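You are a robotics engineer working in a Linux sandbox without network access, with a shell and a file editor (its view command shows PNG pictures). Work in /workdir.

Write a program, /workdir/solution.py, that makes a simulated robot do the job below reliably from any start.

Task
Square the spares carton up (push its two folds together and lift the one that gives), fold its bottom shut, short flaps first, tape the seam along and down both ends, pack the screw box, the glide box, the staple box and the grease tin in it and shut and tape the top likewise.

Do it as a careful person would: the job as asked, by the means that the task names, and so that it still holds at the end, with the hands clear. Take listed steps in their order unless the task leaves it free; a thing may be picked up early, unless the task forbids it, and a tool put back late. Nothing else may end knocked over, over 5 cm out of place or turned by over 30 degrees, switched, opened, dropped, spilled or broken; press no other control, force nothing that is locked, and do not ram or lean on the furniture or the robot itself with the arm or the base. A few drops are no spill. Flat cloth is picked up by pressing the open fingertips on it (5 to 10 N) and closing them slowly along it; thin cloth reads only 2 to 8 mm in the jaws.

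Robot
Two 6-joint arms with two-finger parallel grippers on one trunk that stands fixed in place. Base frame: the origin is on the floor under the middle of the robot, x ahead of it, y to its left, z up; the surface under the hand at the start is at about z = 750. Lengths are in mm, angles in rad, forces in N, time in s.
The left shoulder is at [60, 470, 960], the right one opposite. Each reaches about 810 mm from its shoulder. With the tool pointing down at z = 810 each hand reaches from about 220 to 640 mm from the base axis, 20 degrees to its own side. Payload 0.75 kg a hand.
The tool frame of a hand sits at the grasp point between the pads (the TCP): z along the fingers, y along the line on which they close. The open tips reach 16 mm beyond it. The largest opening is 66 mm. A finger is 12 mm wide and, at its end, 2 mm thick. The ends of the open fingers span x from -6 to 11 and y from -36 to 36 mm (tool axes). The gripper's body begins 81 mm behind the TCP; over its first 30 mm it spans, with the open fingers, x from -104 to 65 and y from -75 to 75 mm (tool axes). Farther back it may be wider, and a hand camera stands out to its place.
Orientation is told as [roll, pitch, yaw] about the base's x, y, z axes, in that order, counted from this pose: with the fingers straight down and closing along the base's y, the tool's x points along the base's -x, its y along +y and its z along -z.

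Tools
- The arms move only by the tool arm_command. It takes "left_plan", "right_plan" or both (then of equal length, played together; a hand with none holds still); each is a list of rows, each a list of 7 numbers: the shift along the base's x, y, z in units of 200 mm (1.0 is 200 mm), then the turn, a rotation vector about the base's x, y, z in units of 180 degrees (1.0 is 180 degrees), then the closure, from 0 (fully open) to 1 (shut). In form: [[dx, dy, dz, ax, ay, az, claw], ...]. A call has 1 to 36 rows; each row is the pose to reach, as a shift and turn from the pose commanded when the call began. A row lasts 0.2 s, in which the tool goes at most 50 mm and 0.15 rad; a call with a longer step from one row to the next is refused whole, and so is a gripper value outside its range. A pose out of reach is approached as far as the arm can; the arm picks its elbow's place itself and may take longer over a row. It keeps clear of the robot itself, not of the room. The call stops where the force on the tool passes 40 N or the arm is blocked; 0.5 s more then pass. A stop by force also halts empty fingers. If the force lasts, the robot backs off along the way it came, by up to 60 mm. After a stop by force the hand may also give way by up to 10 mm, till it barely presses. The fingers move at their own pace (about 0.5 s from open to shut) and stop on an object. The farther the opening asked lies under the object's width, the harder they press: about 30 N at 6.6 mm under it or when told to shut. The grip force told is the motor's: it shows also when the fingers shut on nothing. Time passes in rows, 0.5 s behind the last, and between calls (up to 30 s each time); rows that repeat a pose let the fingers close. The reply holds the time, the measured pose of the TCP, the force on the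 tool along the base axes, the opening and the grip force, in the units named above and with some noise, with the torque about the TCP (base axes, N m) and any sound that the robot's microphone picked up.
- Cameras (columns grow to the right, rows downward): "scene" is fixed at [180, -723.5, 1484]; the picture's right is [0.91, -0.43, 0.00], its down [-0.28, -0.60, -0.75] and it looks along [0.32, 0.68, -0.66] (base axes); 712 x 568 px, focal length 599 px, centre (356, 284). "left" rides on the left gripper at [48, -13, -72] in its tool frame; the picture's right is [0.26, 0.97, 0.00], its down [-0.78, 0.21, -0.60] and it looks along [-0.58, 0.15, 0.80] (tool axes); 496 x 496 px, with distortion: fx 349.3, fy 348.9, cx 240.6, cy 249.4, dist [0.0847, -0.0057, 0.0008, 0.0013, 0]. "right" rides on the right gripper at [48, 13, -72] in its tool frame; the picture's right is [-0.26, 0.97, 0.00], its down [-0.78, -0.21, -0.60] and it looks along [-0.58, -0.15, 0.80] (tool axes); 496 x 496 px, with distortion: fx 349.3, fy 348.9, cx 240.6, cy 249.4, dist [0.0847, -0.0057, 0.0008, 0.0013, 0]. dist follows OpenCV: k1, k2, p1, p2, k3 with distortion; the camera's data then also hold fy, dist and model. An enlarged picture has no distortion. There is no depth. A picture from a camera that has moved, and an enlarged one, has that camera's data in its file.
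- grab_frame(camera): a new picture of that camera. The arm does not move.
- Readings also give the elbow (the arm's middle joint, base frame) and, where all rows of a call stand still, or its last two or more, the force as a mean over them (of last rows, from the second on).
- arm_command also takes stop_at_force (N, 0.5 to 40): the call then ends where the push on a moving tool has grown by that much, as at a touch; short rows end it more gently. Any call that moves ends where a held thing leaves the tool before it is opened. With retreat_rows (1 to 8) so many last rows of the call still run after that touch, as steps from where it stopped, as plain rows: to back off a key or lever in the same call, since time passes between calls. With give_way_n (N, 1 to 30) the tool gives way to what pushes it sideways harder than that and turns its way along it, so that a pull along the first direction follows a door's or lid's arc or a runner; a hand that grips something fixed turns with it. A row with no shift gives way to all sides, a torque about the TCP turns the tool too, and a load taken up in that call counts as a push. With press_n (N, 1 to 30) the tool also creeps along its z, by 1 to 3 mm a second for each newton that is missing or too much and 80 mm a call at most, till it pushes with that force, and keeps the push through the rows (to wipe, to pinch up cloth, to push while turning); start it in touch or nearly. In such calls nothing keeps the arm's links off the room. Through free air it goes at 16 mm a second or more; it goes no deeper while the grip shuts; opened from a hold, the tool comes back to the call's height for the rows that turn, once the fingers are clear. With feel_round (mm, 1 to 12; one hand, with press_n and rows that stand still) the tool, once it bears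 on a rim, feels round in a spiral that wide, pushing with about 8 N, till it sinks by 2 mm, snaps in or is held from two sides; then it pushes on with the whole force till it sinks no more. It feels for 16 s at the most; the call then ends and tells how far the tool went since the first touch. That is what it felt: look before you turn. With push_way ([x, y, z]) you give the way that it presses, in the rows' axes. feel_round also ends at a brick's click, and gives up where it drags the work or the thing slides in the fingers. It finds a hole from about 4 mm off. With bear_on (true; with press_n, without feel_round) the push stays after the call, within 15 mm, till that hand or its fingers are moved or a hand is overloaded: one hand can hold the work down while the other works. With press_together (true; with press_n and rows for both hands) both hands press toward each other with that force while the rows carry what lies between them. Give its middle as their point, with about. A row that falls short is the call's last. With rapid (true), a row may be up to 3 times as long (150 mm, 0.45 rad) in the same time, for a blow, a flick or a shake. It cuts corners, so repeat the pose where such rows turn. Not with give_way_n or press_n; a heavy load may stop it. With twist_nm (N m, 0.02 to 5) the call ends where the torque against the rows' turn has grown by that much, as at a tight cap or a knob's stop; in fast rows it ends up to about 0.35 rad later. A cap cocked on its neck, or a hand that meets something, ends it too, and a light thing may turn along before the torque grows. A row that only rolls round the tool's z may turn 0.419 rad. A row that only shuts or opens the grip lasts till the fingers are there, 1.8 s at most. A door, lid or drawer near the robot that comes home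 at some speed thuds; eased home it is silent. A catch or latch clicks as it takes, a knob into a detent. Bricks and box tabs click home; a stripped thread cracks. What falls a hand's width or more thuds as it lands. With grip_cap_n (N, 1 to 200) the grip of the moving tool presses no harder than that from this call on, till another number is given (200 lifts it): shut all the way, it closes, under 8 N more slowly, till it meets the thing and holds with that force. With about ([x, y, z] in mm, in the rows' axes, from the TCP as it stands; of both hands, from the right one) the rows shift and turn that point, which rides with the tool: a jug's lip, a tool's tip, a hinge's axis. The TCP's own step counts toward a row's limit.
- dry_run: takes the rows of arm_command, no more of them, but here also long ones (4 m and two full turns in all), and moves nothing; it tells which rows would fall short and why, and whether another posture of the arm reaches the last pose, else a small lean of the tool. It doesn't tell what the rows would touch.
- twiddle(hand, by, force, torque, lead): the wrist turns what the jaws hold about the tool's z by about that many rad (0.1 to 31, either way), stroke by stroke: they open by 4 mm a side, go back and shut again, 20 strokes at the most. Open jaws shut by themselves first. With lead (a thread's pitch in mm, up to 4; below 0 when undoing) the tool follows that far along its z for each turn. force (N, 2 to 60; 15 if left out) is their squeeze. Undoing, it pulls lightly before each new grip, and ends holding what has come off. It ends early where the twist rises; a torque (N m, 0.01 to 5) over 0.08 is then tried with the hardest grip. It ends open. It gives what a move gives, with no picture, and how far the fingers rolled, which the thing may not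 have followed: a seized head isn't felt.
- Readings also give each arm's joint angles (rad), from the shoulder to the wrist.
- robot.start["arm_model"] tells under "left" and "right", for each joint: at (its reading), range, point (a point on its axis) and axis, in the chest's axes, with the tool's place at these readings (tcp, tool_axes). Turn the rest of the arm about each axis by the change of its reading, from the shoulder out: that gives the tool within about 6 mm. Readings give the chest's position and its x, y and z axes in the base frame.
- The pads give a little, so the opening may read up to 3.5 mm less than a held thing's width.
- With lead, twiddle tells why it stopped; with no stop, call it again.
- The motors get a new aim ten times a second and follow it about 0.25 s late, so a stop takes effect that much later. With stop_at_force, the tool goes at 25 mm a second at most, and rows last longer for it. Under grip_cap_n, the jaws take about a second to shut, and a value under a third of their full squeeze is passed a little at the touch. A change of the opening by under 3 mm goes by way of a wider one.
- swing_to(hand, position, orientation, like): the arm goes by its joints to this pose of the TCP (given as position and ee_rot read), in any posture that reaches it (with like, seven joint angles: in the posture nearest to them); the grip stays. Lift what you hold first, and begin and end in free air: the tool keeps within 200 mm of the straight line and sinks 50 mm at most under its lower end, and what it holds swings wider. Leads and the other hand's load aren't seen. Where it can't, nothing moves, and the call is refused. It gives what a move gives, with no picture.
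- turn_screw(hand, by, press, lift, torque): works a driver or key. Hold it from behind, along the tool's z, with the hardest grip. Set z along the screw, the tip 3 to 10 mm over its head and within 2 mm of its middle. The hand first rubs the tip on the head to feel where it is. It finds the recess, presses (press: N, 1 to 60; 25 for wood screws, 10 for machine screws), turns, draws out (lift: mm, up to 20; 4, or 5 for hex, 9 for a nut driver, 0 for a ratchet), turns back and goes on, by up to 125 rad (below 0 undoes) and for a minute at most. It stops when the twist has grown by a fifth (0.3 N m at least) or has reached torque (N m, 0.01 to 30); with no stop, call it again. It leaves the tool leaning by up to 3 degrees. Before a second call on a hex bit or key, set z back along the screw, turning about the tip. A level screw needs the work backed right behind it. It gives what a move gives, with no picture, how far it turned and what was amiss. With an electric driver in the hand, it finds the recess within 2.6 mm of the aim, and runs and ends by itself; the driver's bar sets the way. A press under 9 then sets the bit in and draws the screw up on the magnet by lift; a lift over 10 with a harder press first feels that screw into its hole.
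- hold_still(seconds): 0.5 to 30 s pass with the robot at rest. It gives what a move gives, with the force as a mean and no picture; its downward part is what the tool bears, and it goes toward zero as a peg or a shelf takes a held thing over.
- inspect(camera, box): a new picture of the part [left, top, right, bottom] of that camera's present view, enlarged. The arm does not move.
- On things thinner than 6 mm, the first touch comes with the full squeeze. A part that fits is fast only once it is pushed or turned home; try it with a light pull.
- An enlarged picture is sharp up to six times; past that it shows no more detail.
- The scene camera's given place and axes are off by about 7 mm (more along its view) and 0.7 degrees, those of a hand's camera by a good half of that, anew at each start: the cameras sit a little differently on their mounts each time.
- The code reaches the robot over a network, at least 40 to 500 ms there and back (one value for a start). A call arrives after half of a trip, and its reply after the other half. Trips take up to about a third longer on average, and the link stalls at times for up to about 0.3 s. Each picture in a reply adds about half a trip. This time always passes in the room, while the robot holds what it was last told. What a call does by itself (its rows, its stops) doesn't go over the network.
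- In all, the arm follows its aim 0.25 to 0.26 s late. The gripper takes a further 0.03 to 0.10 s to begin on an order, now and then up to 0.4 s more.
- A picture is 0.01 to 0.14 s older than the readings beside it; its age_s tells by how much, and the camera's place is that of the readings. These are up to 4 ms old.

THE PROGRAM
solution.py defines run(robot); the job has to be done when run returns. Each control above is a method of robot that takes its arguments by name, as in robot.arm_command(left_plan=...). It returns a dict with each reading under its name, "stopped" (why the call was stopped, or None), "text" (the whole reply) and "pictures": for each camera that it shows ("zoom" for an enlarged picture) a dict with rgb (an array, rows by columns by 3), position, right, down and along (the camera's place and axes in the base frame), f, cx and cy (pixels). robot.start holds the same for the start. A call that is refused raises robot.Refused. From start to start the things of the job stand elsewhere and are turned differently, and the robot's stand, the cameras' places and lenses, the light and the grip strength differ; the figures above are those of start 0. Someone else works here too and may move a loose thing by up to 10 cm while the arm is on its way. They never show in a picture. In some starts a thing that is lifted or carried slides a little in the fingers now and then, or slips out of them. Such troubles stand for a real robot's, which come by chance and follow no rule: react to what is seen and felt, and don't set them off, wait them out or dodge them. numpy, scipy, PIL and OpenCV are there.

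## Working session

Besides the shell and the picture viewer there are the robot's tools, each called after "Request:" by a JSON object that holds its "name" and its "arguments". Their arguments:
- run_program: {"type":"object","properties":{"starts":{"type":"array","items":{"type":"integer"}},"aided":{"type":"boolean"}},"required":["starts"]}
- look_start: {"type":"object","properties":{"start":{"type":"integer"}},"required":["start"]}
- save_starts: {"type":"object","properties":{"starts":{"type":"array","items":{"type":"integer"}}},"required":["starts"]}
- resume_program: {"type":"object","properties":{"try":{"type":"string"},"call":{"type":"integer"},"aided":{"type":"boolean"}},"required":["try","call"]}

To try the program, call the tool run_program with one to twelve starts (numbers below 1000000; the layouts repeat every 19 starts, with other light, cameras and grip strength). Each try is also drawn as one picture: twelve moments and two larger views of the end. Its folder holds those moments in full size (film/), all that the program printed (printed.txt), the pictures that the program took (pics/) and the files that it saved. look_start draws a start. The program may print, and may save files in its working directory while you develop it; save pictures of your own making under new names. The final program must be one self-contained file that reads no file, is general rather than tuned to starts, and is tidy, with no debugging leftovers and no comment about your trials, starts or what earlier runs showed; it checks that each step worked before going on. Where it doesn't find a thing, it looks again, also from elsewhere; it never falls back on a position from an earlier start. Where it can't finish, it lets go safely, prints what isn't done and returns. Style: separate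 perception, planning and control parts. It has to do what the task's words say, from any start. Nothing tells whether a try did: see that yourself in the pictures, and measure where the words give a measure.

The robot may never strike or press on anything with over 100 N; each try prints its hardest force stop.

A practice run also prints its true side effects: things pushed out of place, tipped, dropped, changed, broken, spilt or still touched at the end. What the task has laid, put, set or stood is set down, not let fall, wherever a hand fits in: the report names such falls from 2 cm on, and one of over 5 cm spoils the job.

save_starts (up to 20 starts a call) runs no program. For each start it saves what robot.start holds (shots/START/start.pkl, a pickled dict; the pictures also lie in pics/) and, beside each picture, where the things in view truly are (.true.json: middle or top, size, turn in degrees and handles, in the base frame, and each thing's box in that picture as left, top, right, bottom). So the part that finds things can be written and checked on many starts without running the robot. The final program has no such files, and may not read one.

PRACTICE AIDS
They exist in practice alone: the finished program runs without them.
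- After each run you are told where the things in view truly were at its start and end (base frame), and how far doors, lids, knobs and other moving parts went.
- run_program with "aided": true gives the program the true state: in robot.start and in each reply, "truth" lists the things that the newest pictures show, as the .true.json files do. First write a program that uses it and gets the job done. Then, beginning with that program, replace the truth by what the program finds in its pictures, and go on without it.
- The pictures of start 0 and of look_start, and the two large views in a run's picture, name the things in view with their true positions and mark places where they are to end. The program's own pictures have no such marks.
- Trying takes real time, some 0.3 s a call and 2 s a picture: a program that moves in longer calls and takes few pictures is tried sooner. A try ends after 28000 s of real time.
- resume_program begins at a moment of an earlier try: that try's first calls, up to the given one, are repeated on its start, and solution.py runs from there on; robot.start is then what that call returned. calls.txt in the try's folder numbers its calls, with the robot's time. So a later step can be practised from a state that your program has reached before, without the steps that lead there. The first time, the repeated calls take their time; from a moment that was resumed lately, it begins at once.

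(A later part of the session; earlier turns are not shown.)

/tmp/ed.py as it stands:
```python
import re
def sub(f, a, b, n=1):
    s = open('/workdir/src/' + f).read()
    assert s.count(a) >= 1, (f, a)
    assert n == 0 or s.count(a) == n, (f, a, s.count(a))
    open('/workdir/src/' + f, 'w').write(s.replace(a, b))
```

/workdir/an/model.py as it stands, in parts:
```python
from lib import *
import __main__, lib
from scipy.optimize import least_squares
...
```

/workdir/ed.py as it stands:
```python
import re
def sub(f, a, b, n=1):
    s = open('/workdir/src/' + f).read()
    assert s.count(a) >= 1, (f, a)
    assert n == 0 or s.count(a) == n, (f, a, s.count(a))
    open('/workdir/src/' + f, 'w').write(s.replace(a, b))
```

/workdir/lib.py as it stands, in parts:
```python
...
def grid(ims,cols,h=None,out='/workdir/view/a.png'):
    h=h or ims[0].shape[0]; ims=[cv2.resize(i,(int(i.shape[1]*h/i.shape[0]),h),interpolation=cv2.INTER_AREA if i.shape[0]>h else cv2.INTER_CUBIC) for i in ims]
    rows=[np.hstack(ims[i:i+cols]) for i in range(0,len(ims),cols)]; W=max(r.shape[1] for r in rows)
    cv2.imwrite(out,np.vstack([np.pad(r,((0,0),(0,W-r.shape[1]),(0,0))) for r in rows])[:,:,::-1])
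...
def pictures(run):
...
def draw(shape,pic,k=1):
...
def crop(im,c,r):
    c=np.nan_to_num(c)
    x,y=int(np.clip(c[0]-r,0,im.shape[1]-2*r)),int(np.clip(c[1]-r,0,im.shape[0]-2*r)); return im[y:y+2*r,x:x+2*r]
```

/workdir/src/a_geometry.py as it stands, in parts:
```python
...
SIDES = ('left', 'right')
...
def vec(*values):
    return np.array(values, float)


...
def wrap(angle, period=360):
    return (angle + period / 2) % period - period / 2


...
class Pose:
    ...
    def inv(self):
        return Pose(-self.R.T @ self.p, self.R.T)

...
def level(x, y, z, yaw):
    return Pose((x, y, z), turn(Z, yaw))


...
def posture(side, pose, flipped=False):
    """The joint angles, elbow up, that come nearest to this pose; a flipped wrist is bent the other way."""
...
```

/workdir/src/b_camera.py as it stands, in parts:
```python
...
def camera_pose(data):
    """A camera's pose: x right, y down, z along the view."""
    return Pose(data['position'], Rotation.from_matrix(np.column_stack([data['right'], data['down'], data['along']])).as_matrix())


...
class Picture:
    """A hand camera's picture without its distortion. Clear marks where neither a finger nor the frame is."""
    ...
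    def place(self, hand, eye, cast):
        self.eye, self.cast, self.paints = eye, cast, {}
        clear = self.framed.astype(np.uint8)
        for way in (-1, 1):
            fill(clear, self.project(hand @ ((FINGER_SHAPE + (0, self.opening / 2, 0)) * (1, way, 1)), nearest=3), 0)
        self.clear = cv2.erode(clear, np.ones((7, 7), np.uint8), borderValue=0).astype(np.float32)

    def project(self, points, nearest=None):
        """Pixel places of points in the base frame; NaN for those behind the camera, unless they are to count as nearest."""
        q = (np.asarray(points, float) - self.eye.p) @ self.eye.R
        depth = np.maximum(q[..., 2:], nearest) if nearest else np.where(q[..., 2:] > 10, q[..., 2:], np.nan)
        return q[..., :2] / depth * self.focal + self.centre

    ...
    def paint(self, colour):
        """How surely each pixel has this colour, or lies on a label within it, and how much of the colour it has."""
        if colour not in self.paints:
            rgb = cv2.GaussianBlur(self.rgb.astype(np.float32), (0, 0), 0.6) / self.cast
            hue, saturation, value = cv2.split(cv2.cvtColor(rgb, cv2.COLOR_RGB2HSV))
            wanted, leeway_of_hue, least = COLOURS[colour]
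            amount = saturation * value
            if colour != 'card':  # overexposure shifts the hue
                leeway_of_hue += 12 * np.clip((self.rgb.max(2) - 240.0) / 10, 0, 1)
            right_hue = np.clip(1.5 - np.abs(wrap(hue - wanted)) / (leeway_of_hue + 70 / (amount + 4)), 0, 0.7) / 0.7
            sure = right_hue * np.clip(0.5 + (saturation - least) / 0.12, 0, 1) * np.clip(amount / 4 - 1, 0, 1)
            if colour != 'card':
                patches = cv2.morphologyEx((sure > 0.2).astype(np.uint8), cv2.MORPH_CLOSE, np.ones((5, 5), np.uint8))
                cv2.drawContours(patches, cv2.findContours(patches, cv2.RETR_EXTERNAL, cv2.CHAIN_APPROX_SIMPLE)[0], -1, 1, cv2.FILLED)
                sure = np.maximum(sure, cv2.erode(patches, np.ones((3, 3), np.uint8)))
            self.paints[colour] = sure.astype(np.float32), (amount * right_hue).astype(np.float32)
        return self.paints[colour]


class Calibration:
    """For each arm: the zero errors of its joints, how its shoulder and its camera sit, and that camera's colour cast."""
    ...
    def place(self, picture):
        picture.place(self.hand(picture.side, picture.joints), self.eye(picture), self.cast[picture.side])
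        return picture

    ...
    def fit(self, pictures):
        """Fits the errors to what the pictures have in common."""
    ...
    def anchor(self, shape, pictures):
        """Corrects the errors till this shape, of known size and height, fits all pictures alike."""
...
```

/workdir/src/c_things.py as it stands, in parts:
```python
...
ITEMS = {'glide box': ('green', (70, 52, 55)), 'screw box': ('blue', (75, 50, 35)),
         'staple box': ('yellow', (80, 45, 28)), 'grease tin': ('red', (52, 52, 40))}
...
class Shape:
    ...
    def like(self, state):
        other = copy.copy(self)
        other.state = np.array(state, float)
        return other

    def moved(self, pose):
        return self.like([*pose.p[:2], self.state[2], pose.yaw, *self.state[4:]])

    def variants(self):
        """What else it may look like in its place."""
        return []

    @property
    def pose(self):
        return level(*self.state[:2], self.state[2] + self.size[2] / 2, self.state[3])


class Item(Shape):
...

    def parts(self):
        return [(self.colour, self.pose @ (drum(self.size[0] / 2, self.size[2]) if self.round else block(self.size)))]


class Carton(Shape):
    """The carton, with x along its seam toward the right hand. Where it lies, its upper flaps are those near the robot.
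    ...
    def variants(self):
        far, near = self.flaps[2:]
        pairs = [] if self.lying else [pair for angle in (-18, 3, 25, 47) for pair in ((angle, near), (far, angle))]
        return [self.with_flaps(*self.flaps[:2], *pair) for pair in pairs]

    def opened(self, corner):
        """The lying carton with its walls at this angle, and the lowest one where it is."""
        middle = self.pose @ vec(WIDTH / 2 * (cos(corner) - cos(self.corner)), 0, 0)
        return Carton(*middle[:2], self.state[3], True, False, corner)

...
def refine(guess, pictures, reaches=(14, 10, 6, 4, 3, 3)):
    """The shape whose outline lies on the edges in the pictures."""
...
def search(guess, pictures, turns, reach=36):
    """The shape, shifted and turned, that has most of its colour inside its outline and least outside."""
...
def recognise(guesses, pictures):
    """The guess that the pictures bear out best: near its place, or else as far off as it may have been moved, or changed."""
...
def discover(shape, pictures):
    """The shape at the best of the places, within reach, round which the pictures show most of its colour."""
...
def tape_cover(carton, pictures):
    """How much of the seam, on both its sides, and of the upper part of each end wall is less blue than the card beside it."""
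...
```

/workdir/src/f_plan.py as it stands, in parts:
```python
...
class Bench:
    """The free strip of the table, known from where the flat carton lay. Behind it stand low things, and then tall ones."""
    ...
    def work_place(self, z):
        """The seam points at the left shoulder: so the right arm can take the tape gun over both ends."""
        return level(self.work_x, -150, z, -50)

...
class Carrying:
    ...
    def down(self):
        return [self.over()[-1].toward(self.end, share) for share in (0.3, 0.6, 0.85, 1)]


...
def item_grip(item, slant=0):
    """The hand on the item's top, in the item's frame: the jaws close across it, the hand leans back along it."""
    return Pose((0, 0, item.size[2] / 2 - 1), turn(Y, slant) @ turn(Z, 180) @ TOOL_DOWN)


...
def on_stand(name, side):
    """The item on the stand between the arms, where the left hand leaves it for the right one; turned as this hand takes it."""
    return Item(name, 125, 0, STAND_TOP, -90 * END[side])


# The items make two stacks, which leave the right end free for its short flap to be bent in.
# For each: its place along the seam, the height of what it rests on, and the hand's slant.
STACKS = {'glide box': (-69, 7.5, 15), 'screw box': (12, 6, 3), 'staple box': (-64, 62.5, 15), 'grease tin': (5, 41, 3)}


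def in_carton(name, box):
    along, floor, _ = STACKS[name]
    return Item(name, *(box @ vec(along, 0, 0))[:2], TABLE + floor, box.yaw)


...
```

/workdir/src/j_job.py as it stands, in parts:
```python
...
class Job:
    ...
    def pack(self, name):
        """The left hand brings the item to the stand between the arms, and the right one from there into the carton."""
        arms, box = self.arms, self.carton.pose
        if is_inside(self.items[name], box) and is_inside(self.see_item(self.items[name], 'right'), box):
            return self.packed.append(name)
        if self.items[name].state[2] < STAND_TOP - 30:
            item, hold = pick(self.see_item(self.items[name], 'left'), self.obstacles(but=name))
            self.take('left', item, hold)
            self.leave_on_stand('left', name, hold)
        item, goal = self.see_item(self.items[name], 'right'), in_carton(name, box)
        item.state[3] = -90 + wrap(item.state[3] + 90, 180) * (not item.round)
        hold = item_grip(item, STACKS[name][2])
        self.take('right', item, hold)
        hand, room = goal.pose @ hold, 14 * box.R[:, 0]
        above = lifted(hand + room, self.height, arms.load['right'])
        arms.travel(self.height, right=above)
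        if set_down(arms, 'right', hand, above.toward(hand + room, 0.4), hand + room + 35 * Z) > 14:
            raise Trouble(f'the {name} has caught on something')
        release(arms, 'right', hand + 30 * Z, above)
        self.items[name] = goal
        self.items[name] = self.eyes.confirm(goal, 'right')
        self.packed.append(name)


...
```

```bash
cd /workdir && cat > an/final.py <<'E'
from lib import *
from multiprocessing import Pool
S0=pickle.load(open(sorted(glob.glob('/workdir/runs/086*/start.pkl'))[0],'rb'))
def load(d):
    C=Calibration(S0); out=[]
    for f in sorted(glob.glob(d+'/pics/*.png'),key=lambda f:int(os.path.basename(f).split('_')[0])):
        n,side=os.path.basename(f)[:-4].split('_')[:2]
        if side not in SIDES or int(n)==0: continue
        p=json.load(open(f[:-3]+'json')); q=posture(side,camera_pose(p)@C.mount[side].inv())
        P=Picture({**p,'rgb':cv2.imread(f)[:,:,::-1]},side,q,66); P.call=int(n); out.append(C.place(P))
    C.fit(out[:16]); flat=discover(Carton(0,0,-90,True,False,2),out[:16])
    for _ in range(2): C.anchor(flat,out[:16]); flat=refine(flat.opened(2),out[:16])
    for P in out: C.place(P)
    return out,Bench(flat.opened(90).pose)
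def ortho(c,p,o,u,v,nu,nv):
    g=o+np.arange(nu)[None,:,None]*u+np.arange(nv)[:,None,None]*v
    px=p.project(c.pose@g).astype(np.float32); return cv2.remap(p.rgb,px[...,0],px[...,1],cv2.INTER_CUBIC)
def one(d):
    P,B=load(d); sides=''.join(p.side[0] for p in P); ims=[]; txt=[]
    for i in range(22,len(P)-1):
        if sides[i-3:i+2]=='llllr' and P[i].call-P[i-1].call>30:
            Q=P[i:i+2]; w=B.work_place(800); c=recognise([Carton(*w.p[:2],-50,False,b,90,(90,)*4) for b in (False,True)],Q)
            if c is None: txt.append('none'); continue
            im=np.hstack([ortho(c,Q[0],vec(-113.5,-80,-55),Y,Z,160,110).transpose(1,0,2)[::-1],ortho(c,Q[0],vec(-125,80,51.5),X,-Y,250,160),ortho(c,Q[1],vec(113.5,80,55),-Z,-Y,110,160)])
            im=np.ascontiguousarray(im[20:140]); im[60,::6]=0; cv2.putText(im,d.split('start')[1]+('top' if c.lower_shut else 'bot'),(115,14),0,.45,(0,0,255),1); ims.append(im); txt.append(str(np.round(tape_cover(c,Q),2)))
    return d,ims,txt
if __name__=='__main__':
    ds=[d for r in sys.argv[1:] for d in sorted(glob.glob(f'/workdir/runs/{r}*'))]
    ims=[]
    for d,i,t in Pool(4).map(one,ds): print(d[14:],t); ims+=i
    grid(ims,2,180 if len(ims)<14 else 140)
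E
nproc; time ./py an/final.py 087
```

```text
2
087_start72 ['[1. 1. 1.]', '[1. 1. 1.]']
087_start73 ['[1. 1. 1.]', '[1. 1. 1.]']
087_start74 ['[1. 1. 1.]', '[1. 1. 1.]']
087_start75 ['[1. 1. 1.]', '[1. 1. 1.]']
087_start76 ['[1. 1. 1.]', '[1. 1. 1.]']
087_start77 ['[1. 1. 1.]', '[1. 1. 1.]']
real	1m14.082s
user	2m16.226s
sys	0m6.778s
```

View /workdir/view/a.png

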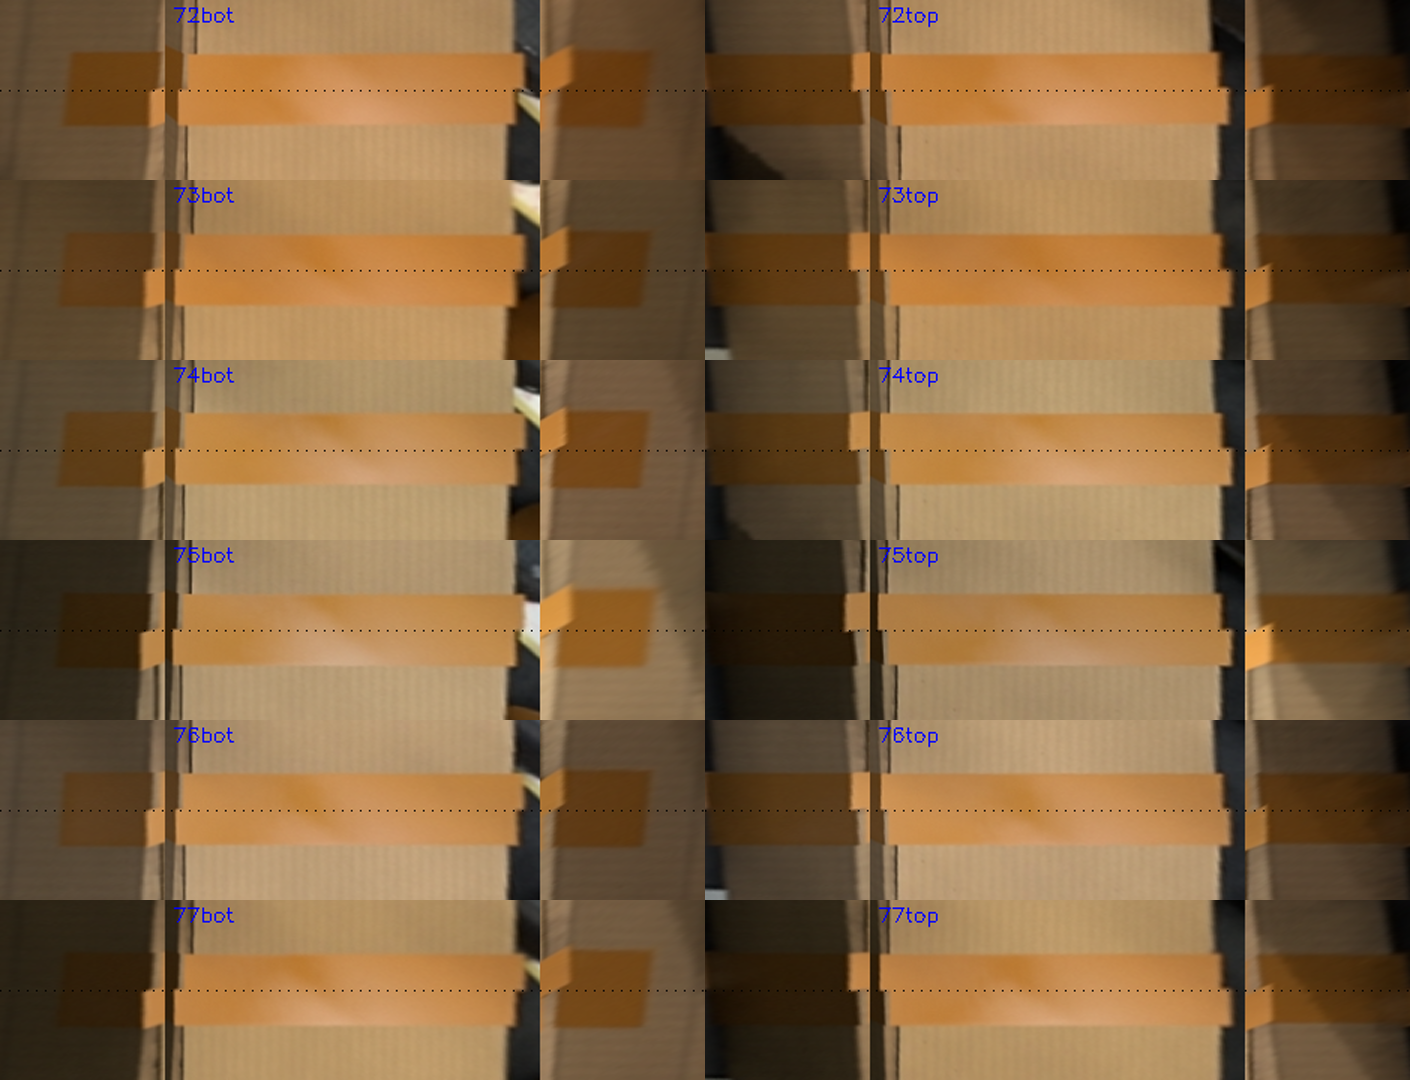

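```bash
cd /workdir && cat > an/inside.py <<'E'
from lib import *
ims=[]
for d in [d for r in sys.argv[1:] for d in sorted(glob.glob(f'/workdir/runs/{r}*'))]:
    F=sorted(glob.glob(d+'/pics/*.png'),key=lambda f:int(os.path.basename(f).split('_')[0])); s=''.join(os.path.basename(f).split('_')[1][0] for f in F)
    i=s.rfind('lrrlrrrlll'); i=i if i>0 else s.rfind('lrrlr')
    a=cv2.imread(F[i])[::-1,::-1,::-1].copy(); b=cv2.imread(sorted(glob.glob(d+'/film/*.png'))[-1])[:,:,::-1]
    cv2.putText(a,d.split('start')[1],(10,40),0,1.2,(255,255,0),3); ims+=[a,b[60:,100:612]]
grid(ims,6,250)
E
./py an/inside.py 087
```

```text
(no output)
```

View /workdir/view/a.png

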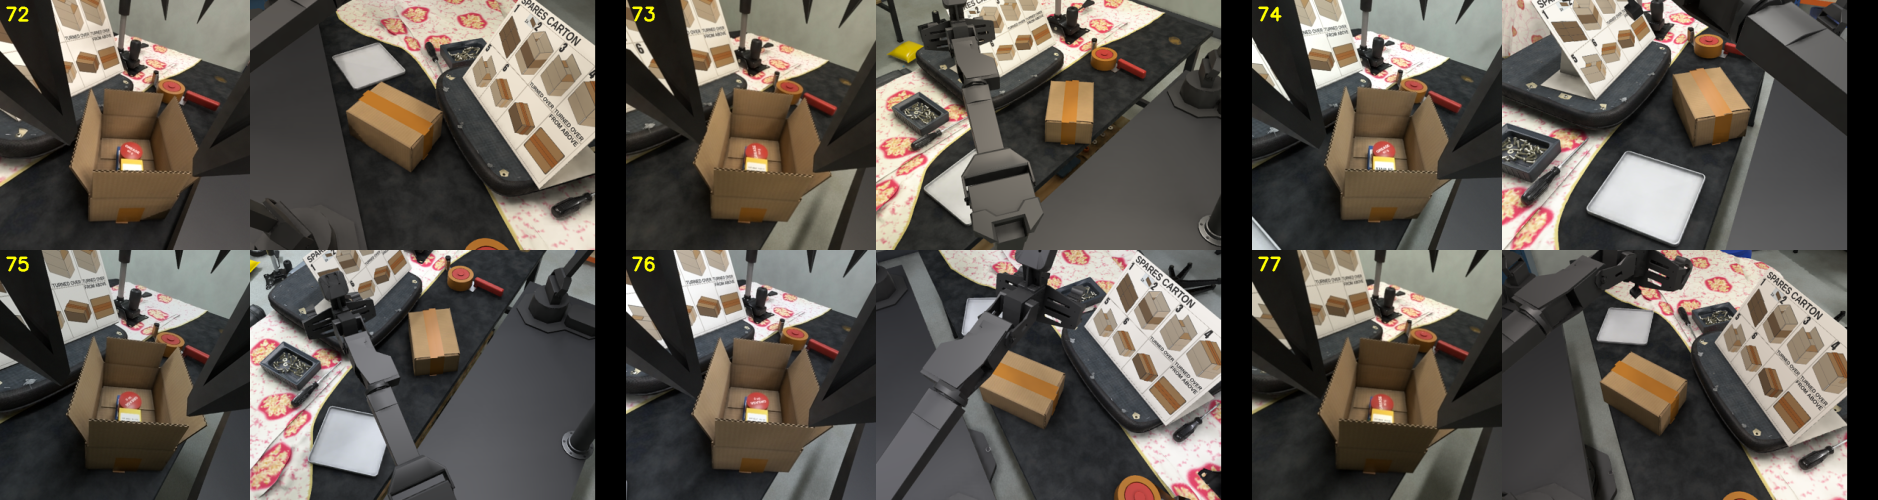

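```bash
cd /workdir; grep -A12 "== pack the glide" runs/086_start57/log.txt | cut -c1-200; cat > /tmp/m.py <<'E'
from lib import *
import re
rows={n:[] for n in ITEMS}
for f in sorted(glob.glob('runs/08[2-6]*/log.txt')):
    L=open(f).read().split('\n')
    for i,l in enumerate(L):
        m=re.match(r'\s+conf (\w+ \w+) \[([-\d,]+)\].*true \[([-\d,]+)\] yaw (-?\d+)',l)
        if m and 'set_down' in L[i-1] and 'carton' in L[i+1]:
            c=re.search(r'\[([-\d,]+)\] m=.*true \[([-\d,]+)\] yaw (-?\d+)',L[i+1])
            if not c: continue
            K=level(*map(float,c[2].split(',')),float(c[3])); p=K.inv()@vec(*map(float,m[3].split(',')))
            rows[m[1]].append([p[0],p[1],wrap(float(m[4])-K.yaw,180)])
for n,r in rows.items():
    r=np.array(r); print(n,len(r),r.mean(0),r.std(0),r.min(0),r.max(0))
E
./py /tmp/m.py
```

```text
== pack the glide box 0 t=595 c=260
    see glide box [396,288,753,-26] m=0.78 d=0.9 | true 397,285,781 yaw 154 t=603 c=262
    conf glide box [396,288,751,154] m=0.79 d=0.3 | true 397,285,781 yaw 154 t=605 c=264
    set_down done -2.9  t=624 c=277
    see glide box [124,-5,833,-90] m=0.79 d=0.8 | true 124,-4,860 yaw 90 t=635 c=282
    conf glide box [124,-5,833,-90] m=0.97 d=0.2 | true 124,-4,860 yaw 90 t=637 c=284
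    set_down done -0.3  t=657 c=298
    conf glide box [344,-95,757,-55] m=0.92 d=0.8 | true 344,-94,785 yaw 124 t=660 c=302
    see carton [383,-153,747,-55,92,-5,-4,-17,-17] m=0.85 d=0.4 Sc | true 383,-154,800 yaw -55 fbf90 lbf90 lw88 bbf90 rbf90 ftf-16 btf-18 t=665 c=305
== pack the screw box 0 t=665 c=305
    see screw box [449,160,753,-26] m=0.77 d=0.9 | true 449,157,771 yaw 154 t=671 c=307
    conf screw box [452,159,752,154] m=0.77 d=0.2 | true 449,157,771 yaw 154 t=674 c=309
    set_down done -2.8  t=692 c=322/tmp/m.py:14: RuntimeWarning: Mean of empty slice.
  r=np.array(r); print(n,len(r),r.mean(0),r.std(0),r.min(0),r.max(0))
numpy/_core/_methods.py:144: RuntimeWarning: invalid value encountered in scalar divide
  ret = ret.dtype.type(ret / rcount)
numpy/_core/_methods.py:222: RuntimeWarning: Degrees of freedom <= 0 for slice
  ret = _var(a, axis=axis, dtype=dtype, out=out, ddof=ddof,
numpy/_core/_methods.py:180: RuntimeWarning: invalid value encountered in divide
  arrmean = um.true_divide(arrmean, div, out=arrmean,
numpy/_core/_methods.py:214: RuntimeWarning: invalid value encountered in scalar divide
  ret = ret.dtype.type(ret / rcount)
Traceback (most recent call last):
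  File "/tmp/m.py", line 14, in <module>
    r=np.array(r); print(n,len(r),r.mean(0),r.std(0),r.min(0),r.max(0))
                                                     ~~~~~^^^
ValueError: zero-size array to reduction operation minimum which has no identity
```

```bash
cd /workdir && sed -i 's/true \\\[(\[-\\d,\]+)\\\] yaw/true ([-\\d,]+) yaw/g' /tmp/m.py && ./py /tmp/m.py
```

```text
glide box 22 [-69.88   1.97   0.  ] [3.63 1.57 0.43] [-73.21  -1.65  -1.  ] [-58.45   4.82   1.  ]
screw box 22 [11.32  3.44 -0.27] [2.1  1.03 0.54] [ 7.5   1.55 -2.  ] [15.    4.93  0.  ]
staple box 22 [-66.23   1.84  -0.05] [1.74 1.63 0.56] [-69.87  -0.84  -1.  ] [-63.23   5.78   1.  ]
grease tin 22 [3.44 0.84 0.64] [ 1.64  1.94 38.46] [ -0.81  -4.56 -83.  ] [ 6.39  4.63 64.  ]
```

```bash
cd /workdir && sed -i 's/rows\[m\[1\]\].append(\(.*\))$/rows[m[1]].append(\1); (m[1][0]=="g" and m[1][1]=="l") and print(f[5:-8],p.round(),end="; ")/' /tmp/m.py && ./py /tmp/m.py | head -3
```

```text
082_start39 [-72.   0. -15.]; 082_start42 [-69.  -2. -15.]; 082_start43 [-70.   3. -15.]; 082_start45 [-71.   3. -15.]; 082_start46 [-71.   3. -15.]; 085_start38 [-70.   1. -15.]; 085_start40 [-73.   4. -15.]; 085_start49 [-73.   2. -15.]; 085_start50 [-58.   3. -15.]; 085_start53 [-60.   3. -15.]; 085_start54 [-72.  -1. -15.]; 085_start55 [-72.   3. -15.]; 085_start56 [-71.   4. -15.]; 086_start52 [-71.  -0. -15.]; 086_start57 [-72.   2. -15.]; 086_start59 [-68.   2. -15.]; 086_start60 [-72.   5. -15.]; 086_start63 [-72.   2. -15.]; 086_start66 [-71.   1. -15.]; 086_start67 [-68.   3. -15.]; 086_start68 [-71.   2. -15.]; 086_start71 [-71.   1. -15.]; glide box 22 [-69.88   1.97   0.  ] [3.63 1.57 0.43] [-73.21  -1.65  -1.  ] [-58.45   4.82   1.  ]
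screw box 22 [11.32  3.44 -0.27] [2.1  1.03 0.54] [ 7.5   1.55 -2.  ] [15.    4.93  0.  ]
staple box 22 [-66.23   1.84  -0.05] [1.74 1.63 0.56] [-69.87  -0.84  -1.  ] [-63.23   5.78   1.  ]
```

```bash
cd /workdir && for s in 50 53; do grep -B1 -A18 "== pack the glide box 0" runs/085_start$s/log.txt | cut -c1-170; done; sed -n 1,60p dev/dbg.py
```

```text
    see carton [335,-149,749,-54,92,-4,-2,-17,-18] m=0.82 d=0.4 Sc | true 342,-149,800 yaw -54 lw88 lbf90 fbf90 ftf-17 bbf90 btf-18 rbf90 t=625 c=264
== pack the glide box 0 t=625 c=264
    see glide box [455,425,755,-90] m=0.95 d=0.6 | true 463,423,783 yaw 90 t=634 c=266
    conf glide box [454,424,755,90] m=0.78 d=0.2 | true 463,423,783 yaw 90 t=639 c=268
    set_down done 0.9  t=660 c=281
    see glide box [128,12,833,-90] m=0.61 d=0.7 | true 135,-1,860 yaw 90 t=670 c=286
    conf glide box [128,12,833,-90] m=0.56 d=30.0 | true 135,-1,860 yaw 90 t=673 c=288
    set_down done -1.7  t=693 c=302
    conf glide box [295,-93,757,-55] m=0.42 d=30.0 | true 310,-100,785 yaw 126 t=697 c=306
    see carton [335,-149,749,-54,92,-4,-3,-17,-18] m=0.82 d=0.4 Sc | true 342,-149,800 yaw -54 lw88 lbf90 fbf90 ftf-17 bbf90 btf-18 rbf90 t=701 c=309
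== pack the screw box 0 t=701 c=309
    see screw box [363,321,753,-90] m=0.94 d=0.6 | true 370,320,772 yaw 90 t=709 c=311
    conf screw box [362,319,754,90] m=0.74 d=0.2 | true 370,320,772 yaw 90 t=714 c=313
    set_down done 0.4  t=734 c=326
    see screw box [128,1,832,-90] m=0.79 d=0.8 | true 136,3,850 yaw 90 t=744 c=331
    conf screw box [128,5,833,-90] m=0.72 d=0.2 | true 136,3,850 yaw 90 t=746 c=333
    set_down done -0.5  t=767 c=347
    conf screw box [341,-154,755,-54] m=0.72 d=0.5 | true 352,-157,773 yaw 126 t=771 c=351
    see carton [335,-149,749,-54,93,-4,-3,-17,-18] m=0.82 d=0.4 Sc | true 342,-149,800 yaw -54 lw88 lbf90 fbf90 ftf-16 bbf90 btf-18 rbf90 t=775 c=354
== pack the staple box 0 t=775 c=354
    see carton [324,-150,746,-54,92,-4,-2,-19,-18] m=0.82 d=0.4 Sc | true 326,-147,800 yaw -54 lw88 ftf-19 lbf90 fbf90 btf-18 bbf90 rbf90 t=774 c=326
== pack the glide box 0 t=774 c=326
    see glide box [289,147,753,-77] m=0.76 d=0.9 | true 288,149,781 yaw -77 t=780 c=328
    conf glide box [288,148,753,103] m=0.77 d=0.2 | true 288,149,781 yaw -77 t=783 c=330
    set_down done -0.0  t=801 c=343
    see glide box [127,12,833,-90] m=0.62 d=0.7 | true 127,-1,860 yaw -89 t=811 c=348
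    conf glide box [127,12,833,-90] m=0.59 d=30.0 | true 127,-1,860 yaw -89 t=813 c=350
    set_down done 0.5  t=832 c=364
    conf glide box [292,-101,757,-55] m=0.91 d=0.9 | true 293,-97,785 yaw -54 t=837 c=368
    see carton [324,-149,746,-54,92,-4,-3,-19,-18] m=0.83 d=0.4 Sc | true 326,-147,800 yaw -54 lw88 ftf-19 lbf90 fbf90 btf-18 bbf90 rbf90 t=841 c=371
== pack the screw box 0 t=841 c=371
    see screw box [356,269,753,-77] m=0.76 d=0.9 | true 354,271,771 yaw -77 t=850 c=373
    conf screw box [356,267,753,103] m=0.75 d=0.2 | true 354,271,771 yaw -77 t=853 c=375
    set_down done 5.2  t=872 c=387
    see screw box [127,1,832,-90] m=0.79 d=0.8 | true 127,1,850 yaw -90 t=882 c=392
    conf screw box [127,4,833,-90] m=0.73 d=0.2 | true 127,1,850 yaw -90 t=884 c=394
    set_down done -3.0  t=905 c=408
    conf screw box [335,-160,755,-55] m=0.86 d=0.8 | true 337,-156,773 yaw -54 t=909 c=412
    see carton [324,-149,746,-54,92,-4,-2,-19,-18] m=0.82 d=0.4 Sc | true 326,-147,800 yaw -54 lw88 ftf-19 lbf90 fbf90 btf-18 bbf90 rbf90 t=913 c=415
== pack the staple box 0 t=913 c=415
import pickle
LOG = open('log.txt', 'w')
def log(*a):
    print(*a, file=LOG, flush=True)
def r1(v):
    return np.round(np.asarray(v, float), 1).tolist()
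def r0(v):
    return ','.join('%d' % round(x) for x in v)
def force(A, s): return np.array(A.last.get(s + '_mean force', A.last[s + '_ft_force']))
def note(A, tag, sides=SIDES):
    s = '%s t=%.0f' % (tag, A.last['t'])
    for h in sides:
        m, c = A.pose(h), A.command(h)
        s += ' | %s p=%s e=%s a=%.1f F=%s o=%.1f' % (h[0], r0(m.p), r0(m.p - c.p), np.degrees(m.gap(c)[1]), r0(force(A, h)), A.opening(h))
    log(s)
TRUTH = {}
class Ear:
    A = None; calls = 0
    def __init__(self, robot):
        self.r = robot; self.start = dict(robot.start); self.Refused = robot.Refused; Ear.E = self
        Ear.take(robot.start)
        if 'START' in globals(): self.start = pickle.loads(__import__('zlib').decompress(__import__('base64').b85decode(START)))
        pickle.dump(self.start, open('start.pkl', 'wb'))
    @staticmethod
    def take(r): TRUTH.update({t['name'].replace('spares carton ', ''): t for t in r.get('truth', [])})
    def __getattr__(self, name):
        f = getattr(self.r, name)
        def call(**k):
            out = Ear.last = f(**k); Ear.take(out); Ear.calls += 1
            rec = {a: b for a, b in out.items() if a != 'text'}
            if 'pictures' in rec: rec['pictures'] = {n: {**p, 'rgb': cv2.imencode('.png', p['rgb'])[1]} for n, p in rec['pictures'].items()}
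            with open('rec.pkl', 'ab') as fh:
                pickle.dump((name, k, rec, {s: (c.p, c.R) for s, c in Ear.A.sent.items()}, Ear.A.calibration.errors), fh)
            for l in out['text'].split('\n'):
                if l.startswith('heard'): log('      ~', '%.1f' % out['t'], l)
            if out.get('stopped'): log('      ! stopped', '%.1f' % out['t'], str(out['stopped'])[:120])
            for key in out:
                if 'out of reach' in key: log('      ! ', key, str(out[key])[:100])
            return out
        return call
def scene(tag=''):
    scene.n = getattr(scene, 'n', 0) + 1
    cv2.imwrite('v%02d_%s.jpg' % (scene.n, tag), Ear.E.grab_frame(camera='scene')['pictures']['scene']['rgb'][:, :, ::-1], [1, 92])
```

```bash
cd /workdir && cat > /tmp/m.py <<'E'
from lib import *
ims=[]
for run,calls in (('085_start50',(285,287)),('085_start53',(347,349)),('086_start57',(281,283))):
    P=pictures(run); pickle.dump(None,open('/tmp/x','wb'))
    for k in calls:
        p=[q for q in P if q.call<=k+1][-1]
        g=on_stand('glide box','right'); s=recognise([g],[p]); r=refine(g,[p]); print(run,p.call,p.side,s and (s.state,s.match),r.state,r.match,r.doubt)
        ims.append(crop(draw(s or r,p,2),2*p.project(g.pose.p),220))
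grid(ims,6,300)
E
./py /tmp/m.py
```

```text
085_start50 285 right (array([127.55,  12.08, 832.64, -90.27]), np.float64(0.609375)) [127.54  -1.87 832.55 -90.19] 0.7970149773817796 0.7586446157905464
085_start50 287 right (array([ 118.98,    7.09,  832.  , -180.15]), np.float64(0.5473684210526316)) [127.55  -2.89 833.   -90.17] 0.96875 0.3177240355727308
085_start53 347 right (array([127.06,  12.18, 832.64, -89.97]), np.float64(0.6190476190476191)) [127.12  -1.2  832.66 -89.86] 0.8386215320000282 0.6888929910824962
085_start53 349 right (array([127.05,  22.79, 833.29, -89.71]), np.float64(0.42990654205607476)) [127.17  -1.85 833.32 -89.81] 0.9666666666666667 0.34609569607872953
086_start57 281 right (array([124.2 ,  -4.72, 832.54, -90.  ]), np.float64(0.7893713822731605)) [124.19  -4.71 832.54 -90.  ] 0.7893713822731605 0.7725346355139152
086_start57 283 right (array([124.29,  -4.81, 832.65, -89.97]), np.float64(0.97)) [124.29  -4.81 832.65 -89.97] 0.97 0.21696966492333208
```

View /workdir/view/a.png

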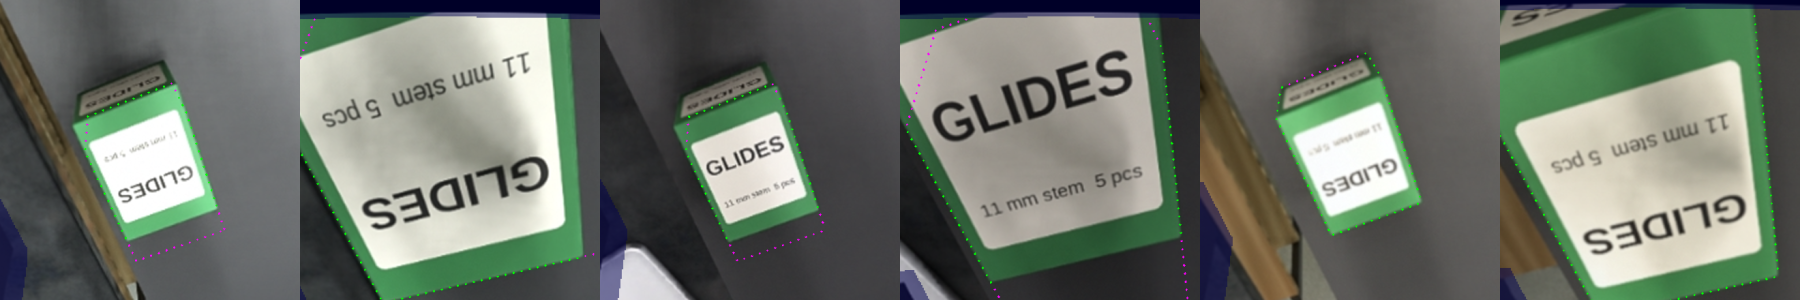

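```bash
cd /workdir && cat > /tmp/e.py <<'E'
from ed import sub
sub('c_things.py','''    def parts(self):
        return [(self.colour, self.pose @ (drum''','''    def variants(self):
        """The edge of a label may have been taken for its own."""
        return [self.moved(self.pose + self.pose.R @ (way * shift)) for shift in (13 * X, 9 * Y) for way in (-1, 1)]

    def parts(self):
        return [(self.colour, self.pose @ (drum''',1)
sub('f_plan.py','''# For each: its place along the seam, the height of what it rests on, and the hand's slant.
STACKS = {'glide box': (-69, 7.5, 15), 'screw box': (12, 6, 3), 'staple box': (-64, 62.5, 15), 'grease tin': (5, 41, 3)}
''','''# For each: its place along the seam, the height of what it rests on, the hand's slant, and how far it goes straight down.
STACKS = {'screw box': (12, 6, 3, 14), 'glide box': (-70, 7.5, 15, 40), 'staple box': (-64, 62.5, 15, 14), 'grease tin': (5, 41, 3, 14)}
''',1)
sub('f_plan.py','''    along, floor, _ = STACKS[name]
''','''    along, floor = STACKS[name][:2]
''',1)
sub('j_job.py','''        hold = item_grip(item, STACKS[name][2])
''','''        slant, straight = STACKS[name][2:]
        hold = item_grip(item, slant)
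''',1)
sub('j_job.py','''hand + room + 35 * Z) > 14:''','''hand + room + (straight + 21) * Z, hand + straight * Z) > 14:''',1)
E
./py /tmp/e.py; cat > an/itemfit.py <<'E'
from lib import *
import re
from multiprocessing import Pool
def one(d):
    run=os.path.basename(d); P=pictures(run); L=open(d+'/log.txt').read().split('\n'); out=[]
    for l in L:
        m=re.match(r'\s+(see|conf) (\w+ box|grease tin) \[([-\d,]+)\] m=(\S+) d=(\S+) \| true ([-\d,]+) yaw (\S+) .*c=(\d+)',l)
        if not m: continue
        st=list(map(float,m[3].split(','))); p=[q for q in P if q.call<int(m[8])][-1]; g=Item(m[2],*st)
        if m[1]=='see':
            g.state[2]=832 if st[2]>820 else 753.5; s=recognise([g],[p]); last=s
        elif last is not None and np.linalg.norm(last.state[:2]-g.state[:2])<25:
            s=refine(last.like([*last.state[:3],g.state[3] if g.round else g.state[3]+wrap(last.state[3]-g.state[3],180)]),[p]); last=None
        else: continue
        T=vec(*map(float,m[6].split(','))); 
        out.append((m[1],m[2],st[2]>820,float(m[4]),s.match if s else 0,s.doubt if s else 0,*((s.pose.p-T) if s else (0,0,0)),*(g.pose.p-T)))
    return run,out
if __name__=='__main__':
    R=Pool(2).map(one,[d for r in sys.argv[1:] for d in sorted(glob.glob(f'/workdir/runs/{r}*'))]); rows={}
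    for run,out in R:
        mean=np.median([o[6:9] for o in out],0) if out else 0
        for o in out:
            rows.setdefault(o[:3],[]).append([*o[3:6],*(o[6:9]-mean)])
            if o[4]<0.55 or np.linalg.norm((o[6:9]-mean)[:2])>5: print(run,o[:3],np.array(o[3:6]),o[6:9]-mean)
    for k in sorted(rows): r=np.array(rows[k]); print(k,len(r),'m',r[:,0].min(),'->',r[:,1].min().round(2),np.median(r[:,1]).round(2),'err',r[:,3:].mean(0),r[:,3:].std(0))
E
time ./py an/itemfit.py 085 086
```

```text
085_start56 ('see', 'staple box', True) [0.75 0.75 0.65] [-2.79  4.33  0.72]
086_start52 ('see', 'staple box', True) [0.71 0.74 0.68] [-3.82  5.84  0.88]
086_start52 ('see', 'grease tin', False) [0.55 0.55 1.08] [1.   0.87 0.21]
086_start52 ('see', 'grease tin', False) [0.56 0.54 1.14] [1.18 0.81 0.2 ]
086_start57 ('see', 'staple box', True) [0.52 0.52 0.96] [-1.1  -1.54  0.66]
086_start59 ('see', 'grease tin', False) [0.55 0.55 1.09] [-2.39  2.06  0.57]
086_start59 ('see', 'grease tin', False) [0.57 0.54 1.16] [-2.25  2.61  0.54]
086_start63 ('see', 'screw box', False) [0.94 0.94 0.65] [0.07 5.38 0.  ]
086_start63 ('see', 'grease tin', False) [0.68 0.7  0.89] [-0.55  5.66 -0.09]
086_start63 ('conf', 'grease tin', False) [0.81 0.81 0.38] [ 0.15  5.26 -1.11]
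086_start66 ('see', 'staple box', False) [0.72 0.74 0.7 ] [5.65 0.58 0.84]
086_start66 ('see', 'staple box', True) [0.54 0.54 0.76] [0.43 4.56 0.31]
086_start67 ('see', 'screw box', False) [0.71 0.71 0.75] [ 3.59 -5.42  0.  ]
086_start67 ('see', 'grease tin', False) [0.56 0.54 1.15] [0.29 1.42 0.03]
086_start71 ('see', 'grease tin', False) [0.57 0.53 1.11] [ 0.22  1.02 -0.02]
086_start71 ('see', 'grease tin', False) [0.57 0.54 1.15] [0.61 1.09 0.02]
('conf', 'glide box', False) 17 m 0.77 -> 0.77 0.78 err [-0.1   1.03 -0.18] [1.05 1.52 0.5 ]
('conf', 'glide box', True) 17 m 0.56 -> 0.96 0.97 err [-0.3  -1.58  1.19] [1.25 1.45 0.74]
('conf', 'grease tin', False) 17 m 0.63 -> 0.63 0.69 err [ 0.22  1.14 -1.41] [1.16 1.54 0.55]
('conf', 'grease tin', True) 17 m 0.82 -> 0.83 0.88 err [-0.26 -0.45 -1.26] [1.18 1.37 0.68]
('conf', 'screw box', False) 17 m 0.72 -> 0.72 0.75 err [ 0.52 -0.38 -0.14] [1.65 1.79 0.39]
('conf', 'screw box', True) 17 m 0.72 -> 0.72 0.74 err [-0.49  0.53  1.3 ] [1.12 2.01 0.68]
('conf', 'staple box', False) 18 m 0.77 -> 0.77 0.92 err [ 0.31  0.59 -0.53] [1.33 1.78 0.54]
('conf', 'staple box', True) 17 m 0.96 -> 0.96 0.97 err [-0.45 -1.74  0.91] [1.29 1.47 0.68]
('see', 'glide box', False) 17 m 0.73 -> 0.73 0.78 err [ 0.09  1.02 -0.2 ] [1.18 1.42 0.41]
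('see', 'glide box', True) 17 m 0.61 -> 0.78 0.8 err [-0.35 -1.41  1.11] [1.24 1.47 0.41]
('see', 'grease tin', False) 23 m 0.55 -> 0.53 0.58 err [-0.23  1.42 -0.31] [1.13 1.33 0.62]
('see', 'grease tin', True) 17 m 0.91 -> 0.93 0.93 err [-0.41 -0.32 -0.89] [1.18 1.37 0.37]
('see', 'screw box', False) 17 m 0.71 -> 0.71 0.77 err [ 0.44  0.47 -0.26] [1.29 2.08 0.47]
('see', 'screw box', True) 17 m 0.67 -> 0.77 0.79 err [-0.46 -1.63  1.11] [1.16 1.35 0.47]
('see', 'staple box', False) 19 m 0.43 -> 0.57 0.8 err [ 1.03  0.34 -0.6 ] [2.03 1.8  0.78]
('see', 'staple box', True) 20 m 0.43 -> 0.52 0.79 err [-0.45 -0.24  0.69] [1.27 2.56 0.57]
real	0m31.378s
user	0m50.927s
sys	0m5.285s
```

```bash
cd /workdir && cat > /tmp/m.py <<'E'
from lib import *
import re
ims=[]
for run in ('085_start56','086_start52','086_start57','086_start66'):
    P=pictures(run); L=open(f'runs/{run}/log.txt').read()
    m=re.search(r'see staple box \[\d+,-?\d+,83\d.*c=(\d+)',L); p=[q for q in P if q.call<int(m[1])][-1]
    g=on_stand('staple box','right'); s=recognise([g],[p]); print(run,s.state,s.match)
    c=2*p.project(g.pose.p); ims.append(crop(draw(s,p,2),c,170)); ims.append(crop(cv2.resize(np.dstack([p.paint('yellow')[0]*255]*3).astype(np.uint8),None,fx=2,fy=2),c,170))
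grid(ims,8,220)
E
./py /tmp/m.py
```

```text
085_start56 [124.43  -1.45 832.69 -89.74] 0.7489720270281932
086_start52 [125.04   4.14 832.88 -90.22] 0.7370149950186412
086_start57 [123.84  -3.23 832.69 -89.67] 0.5228034277116099
086_start66 [125.41   7.58 832.25 -90.15] 0.5356163387497266
```

View /workdir/view/a.png

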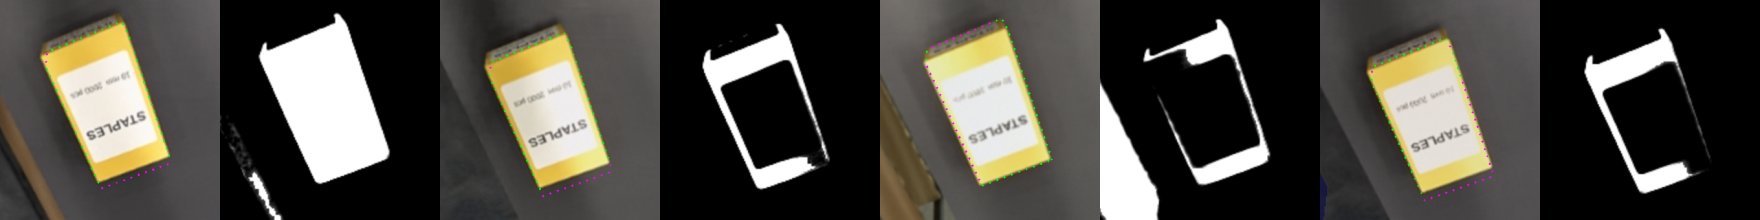

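```bash
cd /workdir && cat > /tmp/m.py <<'E'
from lib import *
import re
for run in ('085_start56','086_start52','086_start57','086_start66','086_start71'):
    P=pictures(run); L=open(f'runs/{run}/log.txt').read()
    m=re.search(r'conf staple box \[(\d+,-?\d+,83\d,-?\d+).*c=(\d+)',L)
    if not m: continue
    p=[q for q in P if q.call<int(m[2])][-2]
    g=Item('staple box',*map(float,m[1].split(','))); print(run,p.cast)
    for pt in ((-35,-18,14),(-35,0,14),(-35,18,14),(35,-18,14),(35,18,14),(0,20,14),(0,-20,14),(0,10,14)):
        x,y=p.project(g.pose@vec(*pt)).round().astype(int); c=p.rgb[y,x]; print('  ',c,cv2.cvtColor((c/p.cast).astype(np.float32)[None,None],cv2.COLOR_RGB2HSV)[0,0][:2],round(float(p.paint('yellow')[0][y,x]),1),end='')
    print()
E
./py /tmp/m.py
```

```text
085_start56 [1.02 1.   0.99]
   [251 228 113] [52.26  0.53] 1.0   [234 190  68] [45.61  0.7 ] 1.0   [236 193  69] [46.09  0.7 ] 1.0   [244 208  90] [47.75  0.62] 1.0   [242 207  90] [47.98  0.62] 1.0   [234 198  95] [46.28  0.58] 1.0   [253 240 195] [51.82  0.2 ] 1.0   [243 236 225] [53.6   0.04] 1.0
086_start52 [1.01 1.   0.97]
   [239 235 147] [59.16  0.36] 0.0   [239 213  98] [49.69  0.57] 1.0   [228 190  69] [46.24  0.68] 1.0   [238 213 102] [49.74  0.55] 1.0   [205 166  58] [44.61  0.7 ] 1.0   [204 177 106] [43.97  0.46] 1.0   [237 229 151] [56.01  0.33] 0.0   [221 215 198] [45.17  0.06] 0.0
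086_start57 [1.01 1.   0.95]
   [236 198  76] [46.    0.66] 1.0   [230 190  67] [45.53  0.69] 1.0   [239 206  83] [47.6   0.63] 1.0   [234 198  79] [46.31  0.64] 1.0   [239 212  95] [49.08  0.58] 1.0   [243 231 185] [47.24  0.19] 1.0   [231 200  98] [46.19  0.55] 1.0   [239 236 223] [39.51  0.01] 1.0
086_start66 [1.03 1.   0.99]
   [234 204  93] [49.92  0.58] 1.0   [231 196  82] [48.33  0.63] 1.0   [226 187  72] [47.03  0.67] 1.0   [226 189  78] [47.33  0.64] 1.0   [218 177  65] [46.04  0.69] 1.0   [217 187 109] [46.26  0.47] 1.0   [227 199 112] [48.44  0.48] 1.0   [230 221 211] [50.8   0.04] 1.0
086_start71 [1.01 1.   0.99]
   [255 255 164] [61.05  0.35] 1.0   [255 249 125] [57.89  0.5 ] 1.0   [255 239 107] [54.02  0.57] 1.0   [255 254 134] [60.28  0.47] 1.0   [254 232  99] [51.93  0.6 ] 1.0   [250 236 151] [52.15  0.38] 1.0   [253 253 162] [61.04  0.35] 1.0   [255 255 255] [221.71   0.02] 1.0
```

```bash
cd /workdir && cat > /tmp/e.py <<'E'
from ed import sub
sub('b_camera.py','''            if colour != 'card':  # overexposure shifts the hue
                leeway_of_hue += 12 * np.clip((self.rgb.max(2) - 240.0) / 10, 0, 1)
''','''            if colour in ('yellow', 'orange'):  # glare makes these paler and greener
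                glare = np.clip((self.rgb.max(2) - 215.0) / 20, 0, 1)
                wanted, leeway_of_hue, least = wanted + 8 * glare, leeway_of_hue + 4 * glare, least - 0.12 * glare
''',1)
E
./py /tmp/e.py; ./py an/itemfit.py 085 086 | grep -v "^('.*\(glide\|screw\)"; cat an/gunfit.py
```

```text
085_start38 ('see', 'staple box', False) [0.73 0.74 0.72] [ 5.58 -0.29  0.21]
085_start56 ('see', 'staple box', True) [0.75 0.75 0.65] [-2.79  4.33  0.72]
086_start52 ('see', 'grease tin', False) [0.55 0.55 1.08] [1.01 0.87 0.2 ]
086_start52 ('see', 'grease tin', False) [0.56 0.54 1.14] [1.19 0.8  0.19]
086_start59 ('see', 'grease tin', False) [0.55 0.55 1.09] [-2.37  2.06  0.51]
086_start59 ('see', 'grease tin', False) [0.57 0.54 1.16] [-2.23  2.61  0.49]
086_start63 ('see', 'screw box', False) [0.94 0.94 0.65] [0.07 5.37 0.  ]
086_start63 ('see', 'grease tin', False) [0.68 0.7  0.89] [-0.55  5.65 -0.09]
086_start63 ('conf', 'grease tin', False) [0.81 0.81 0.38] [ 0.15  5.25 -1.11]
086_start66 ('see', 'staple box', False) [0.72 0.74 0.7 ] [5.67 0.7  0.84]
086_start67 ('see', 'screw box', False) [0.71 0.71 0.75] [ 3.59 -5.42  0.  ]
086_start67 ('see', 'grease tin', False) [0.56 0.54 1.15] [0.29 1.42 0.03]
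086_start71 ('see', 'grease tin', False) [0.57 0.53 1.11] [ 0.23  1.01 -0.03]
086_start71 ('see', 'grease tin', False) [0.57 0.54 1.15] [0.62 1.09 0.03]
('conf', 'grease tin', False) 17 m 0.63 -> 0.63 0.69 err [ 0.23  1.17 -1.42] [1.15 1.51 0.56]
('conf', 'grease tin', True) 17 m 0.82 -> 0.83 0.88 err [-0.25 -0.42 -1.27] [1.18 1.34 0.69]
('conf', 'staple box', False) 18 m 0.77 -> 0.77 0.92 err [ 0.32  0.62 -0.54] [1.32 1.77 0.54]
('conf', 'staple box', True) 17 m 0.96 -> 0.96 0.97 err [-0.44 -1.7   0.9 ] [1.29 1.43 0.68]
('see', 'grease tin', False) 23 m 0.55 -> 0.53 0.58 err [-0.22  1.45 -0.32] [1.12 1.3  0.62]
('see', 'grease tin', True) 17 m 0.91 -> 0.93 0.93 err [-0.41 -0.29 -0.9 ] [1.19 1.35 0.38]
('see', 'staple box', False) 19 m 0.43 -> 0.73 0.8 err [ 1.3   0.22 -0.59] [2.24 1.78 0.79]
('see', 'staple box', True) 20 m 0.43 -> 0.71 0.79 err [-0.44 -0.84  0.77] [1.26 1.86 0.59]
from lib import *
import re
for d in sys.argv[1:]:
    P=pictures(d); L=open(f'runs/{d}/log.txt').read().split('\n'); out=[]
    for l in L:
        m=re.search(r'(conf|see) (tape gun|\w+ box|grease tin) \[([-\d,]+)\] m=(\S+).*c=(\d+)',l)
        if m:
            st=list(map(float,m[3].split(','))); k=int(m[5]); Q=[q for q in P if q.call==k-1]
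            if not Q: continue
            g=Gun(*st[:2],TABLE,st[3],0) if 'gun' in m[2] else Item(m[2],*st)
            f=refine(g,Q); out.append('%s%s %s>%.2f%s'%(m[1][0],m[2][:3],m[4][1:],f.match,'(%.0f)'%f.state[4] if 'gun' in m[2] else ''))
    print(d,' '.join(out))
    T={}
    for p in P[:20]: T.update(p.truth)
    print('   disc',[(n[:3],round(float(getattr(discover(Item(n,0,0,TABLE+3.5),P[:17]),'match',0)),2)) for n in ITEMS])
```

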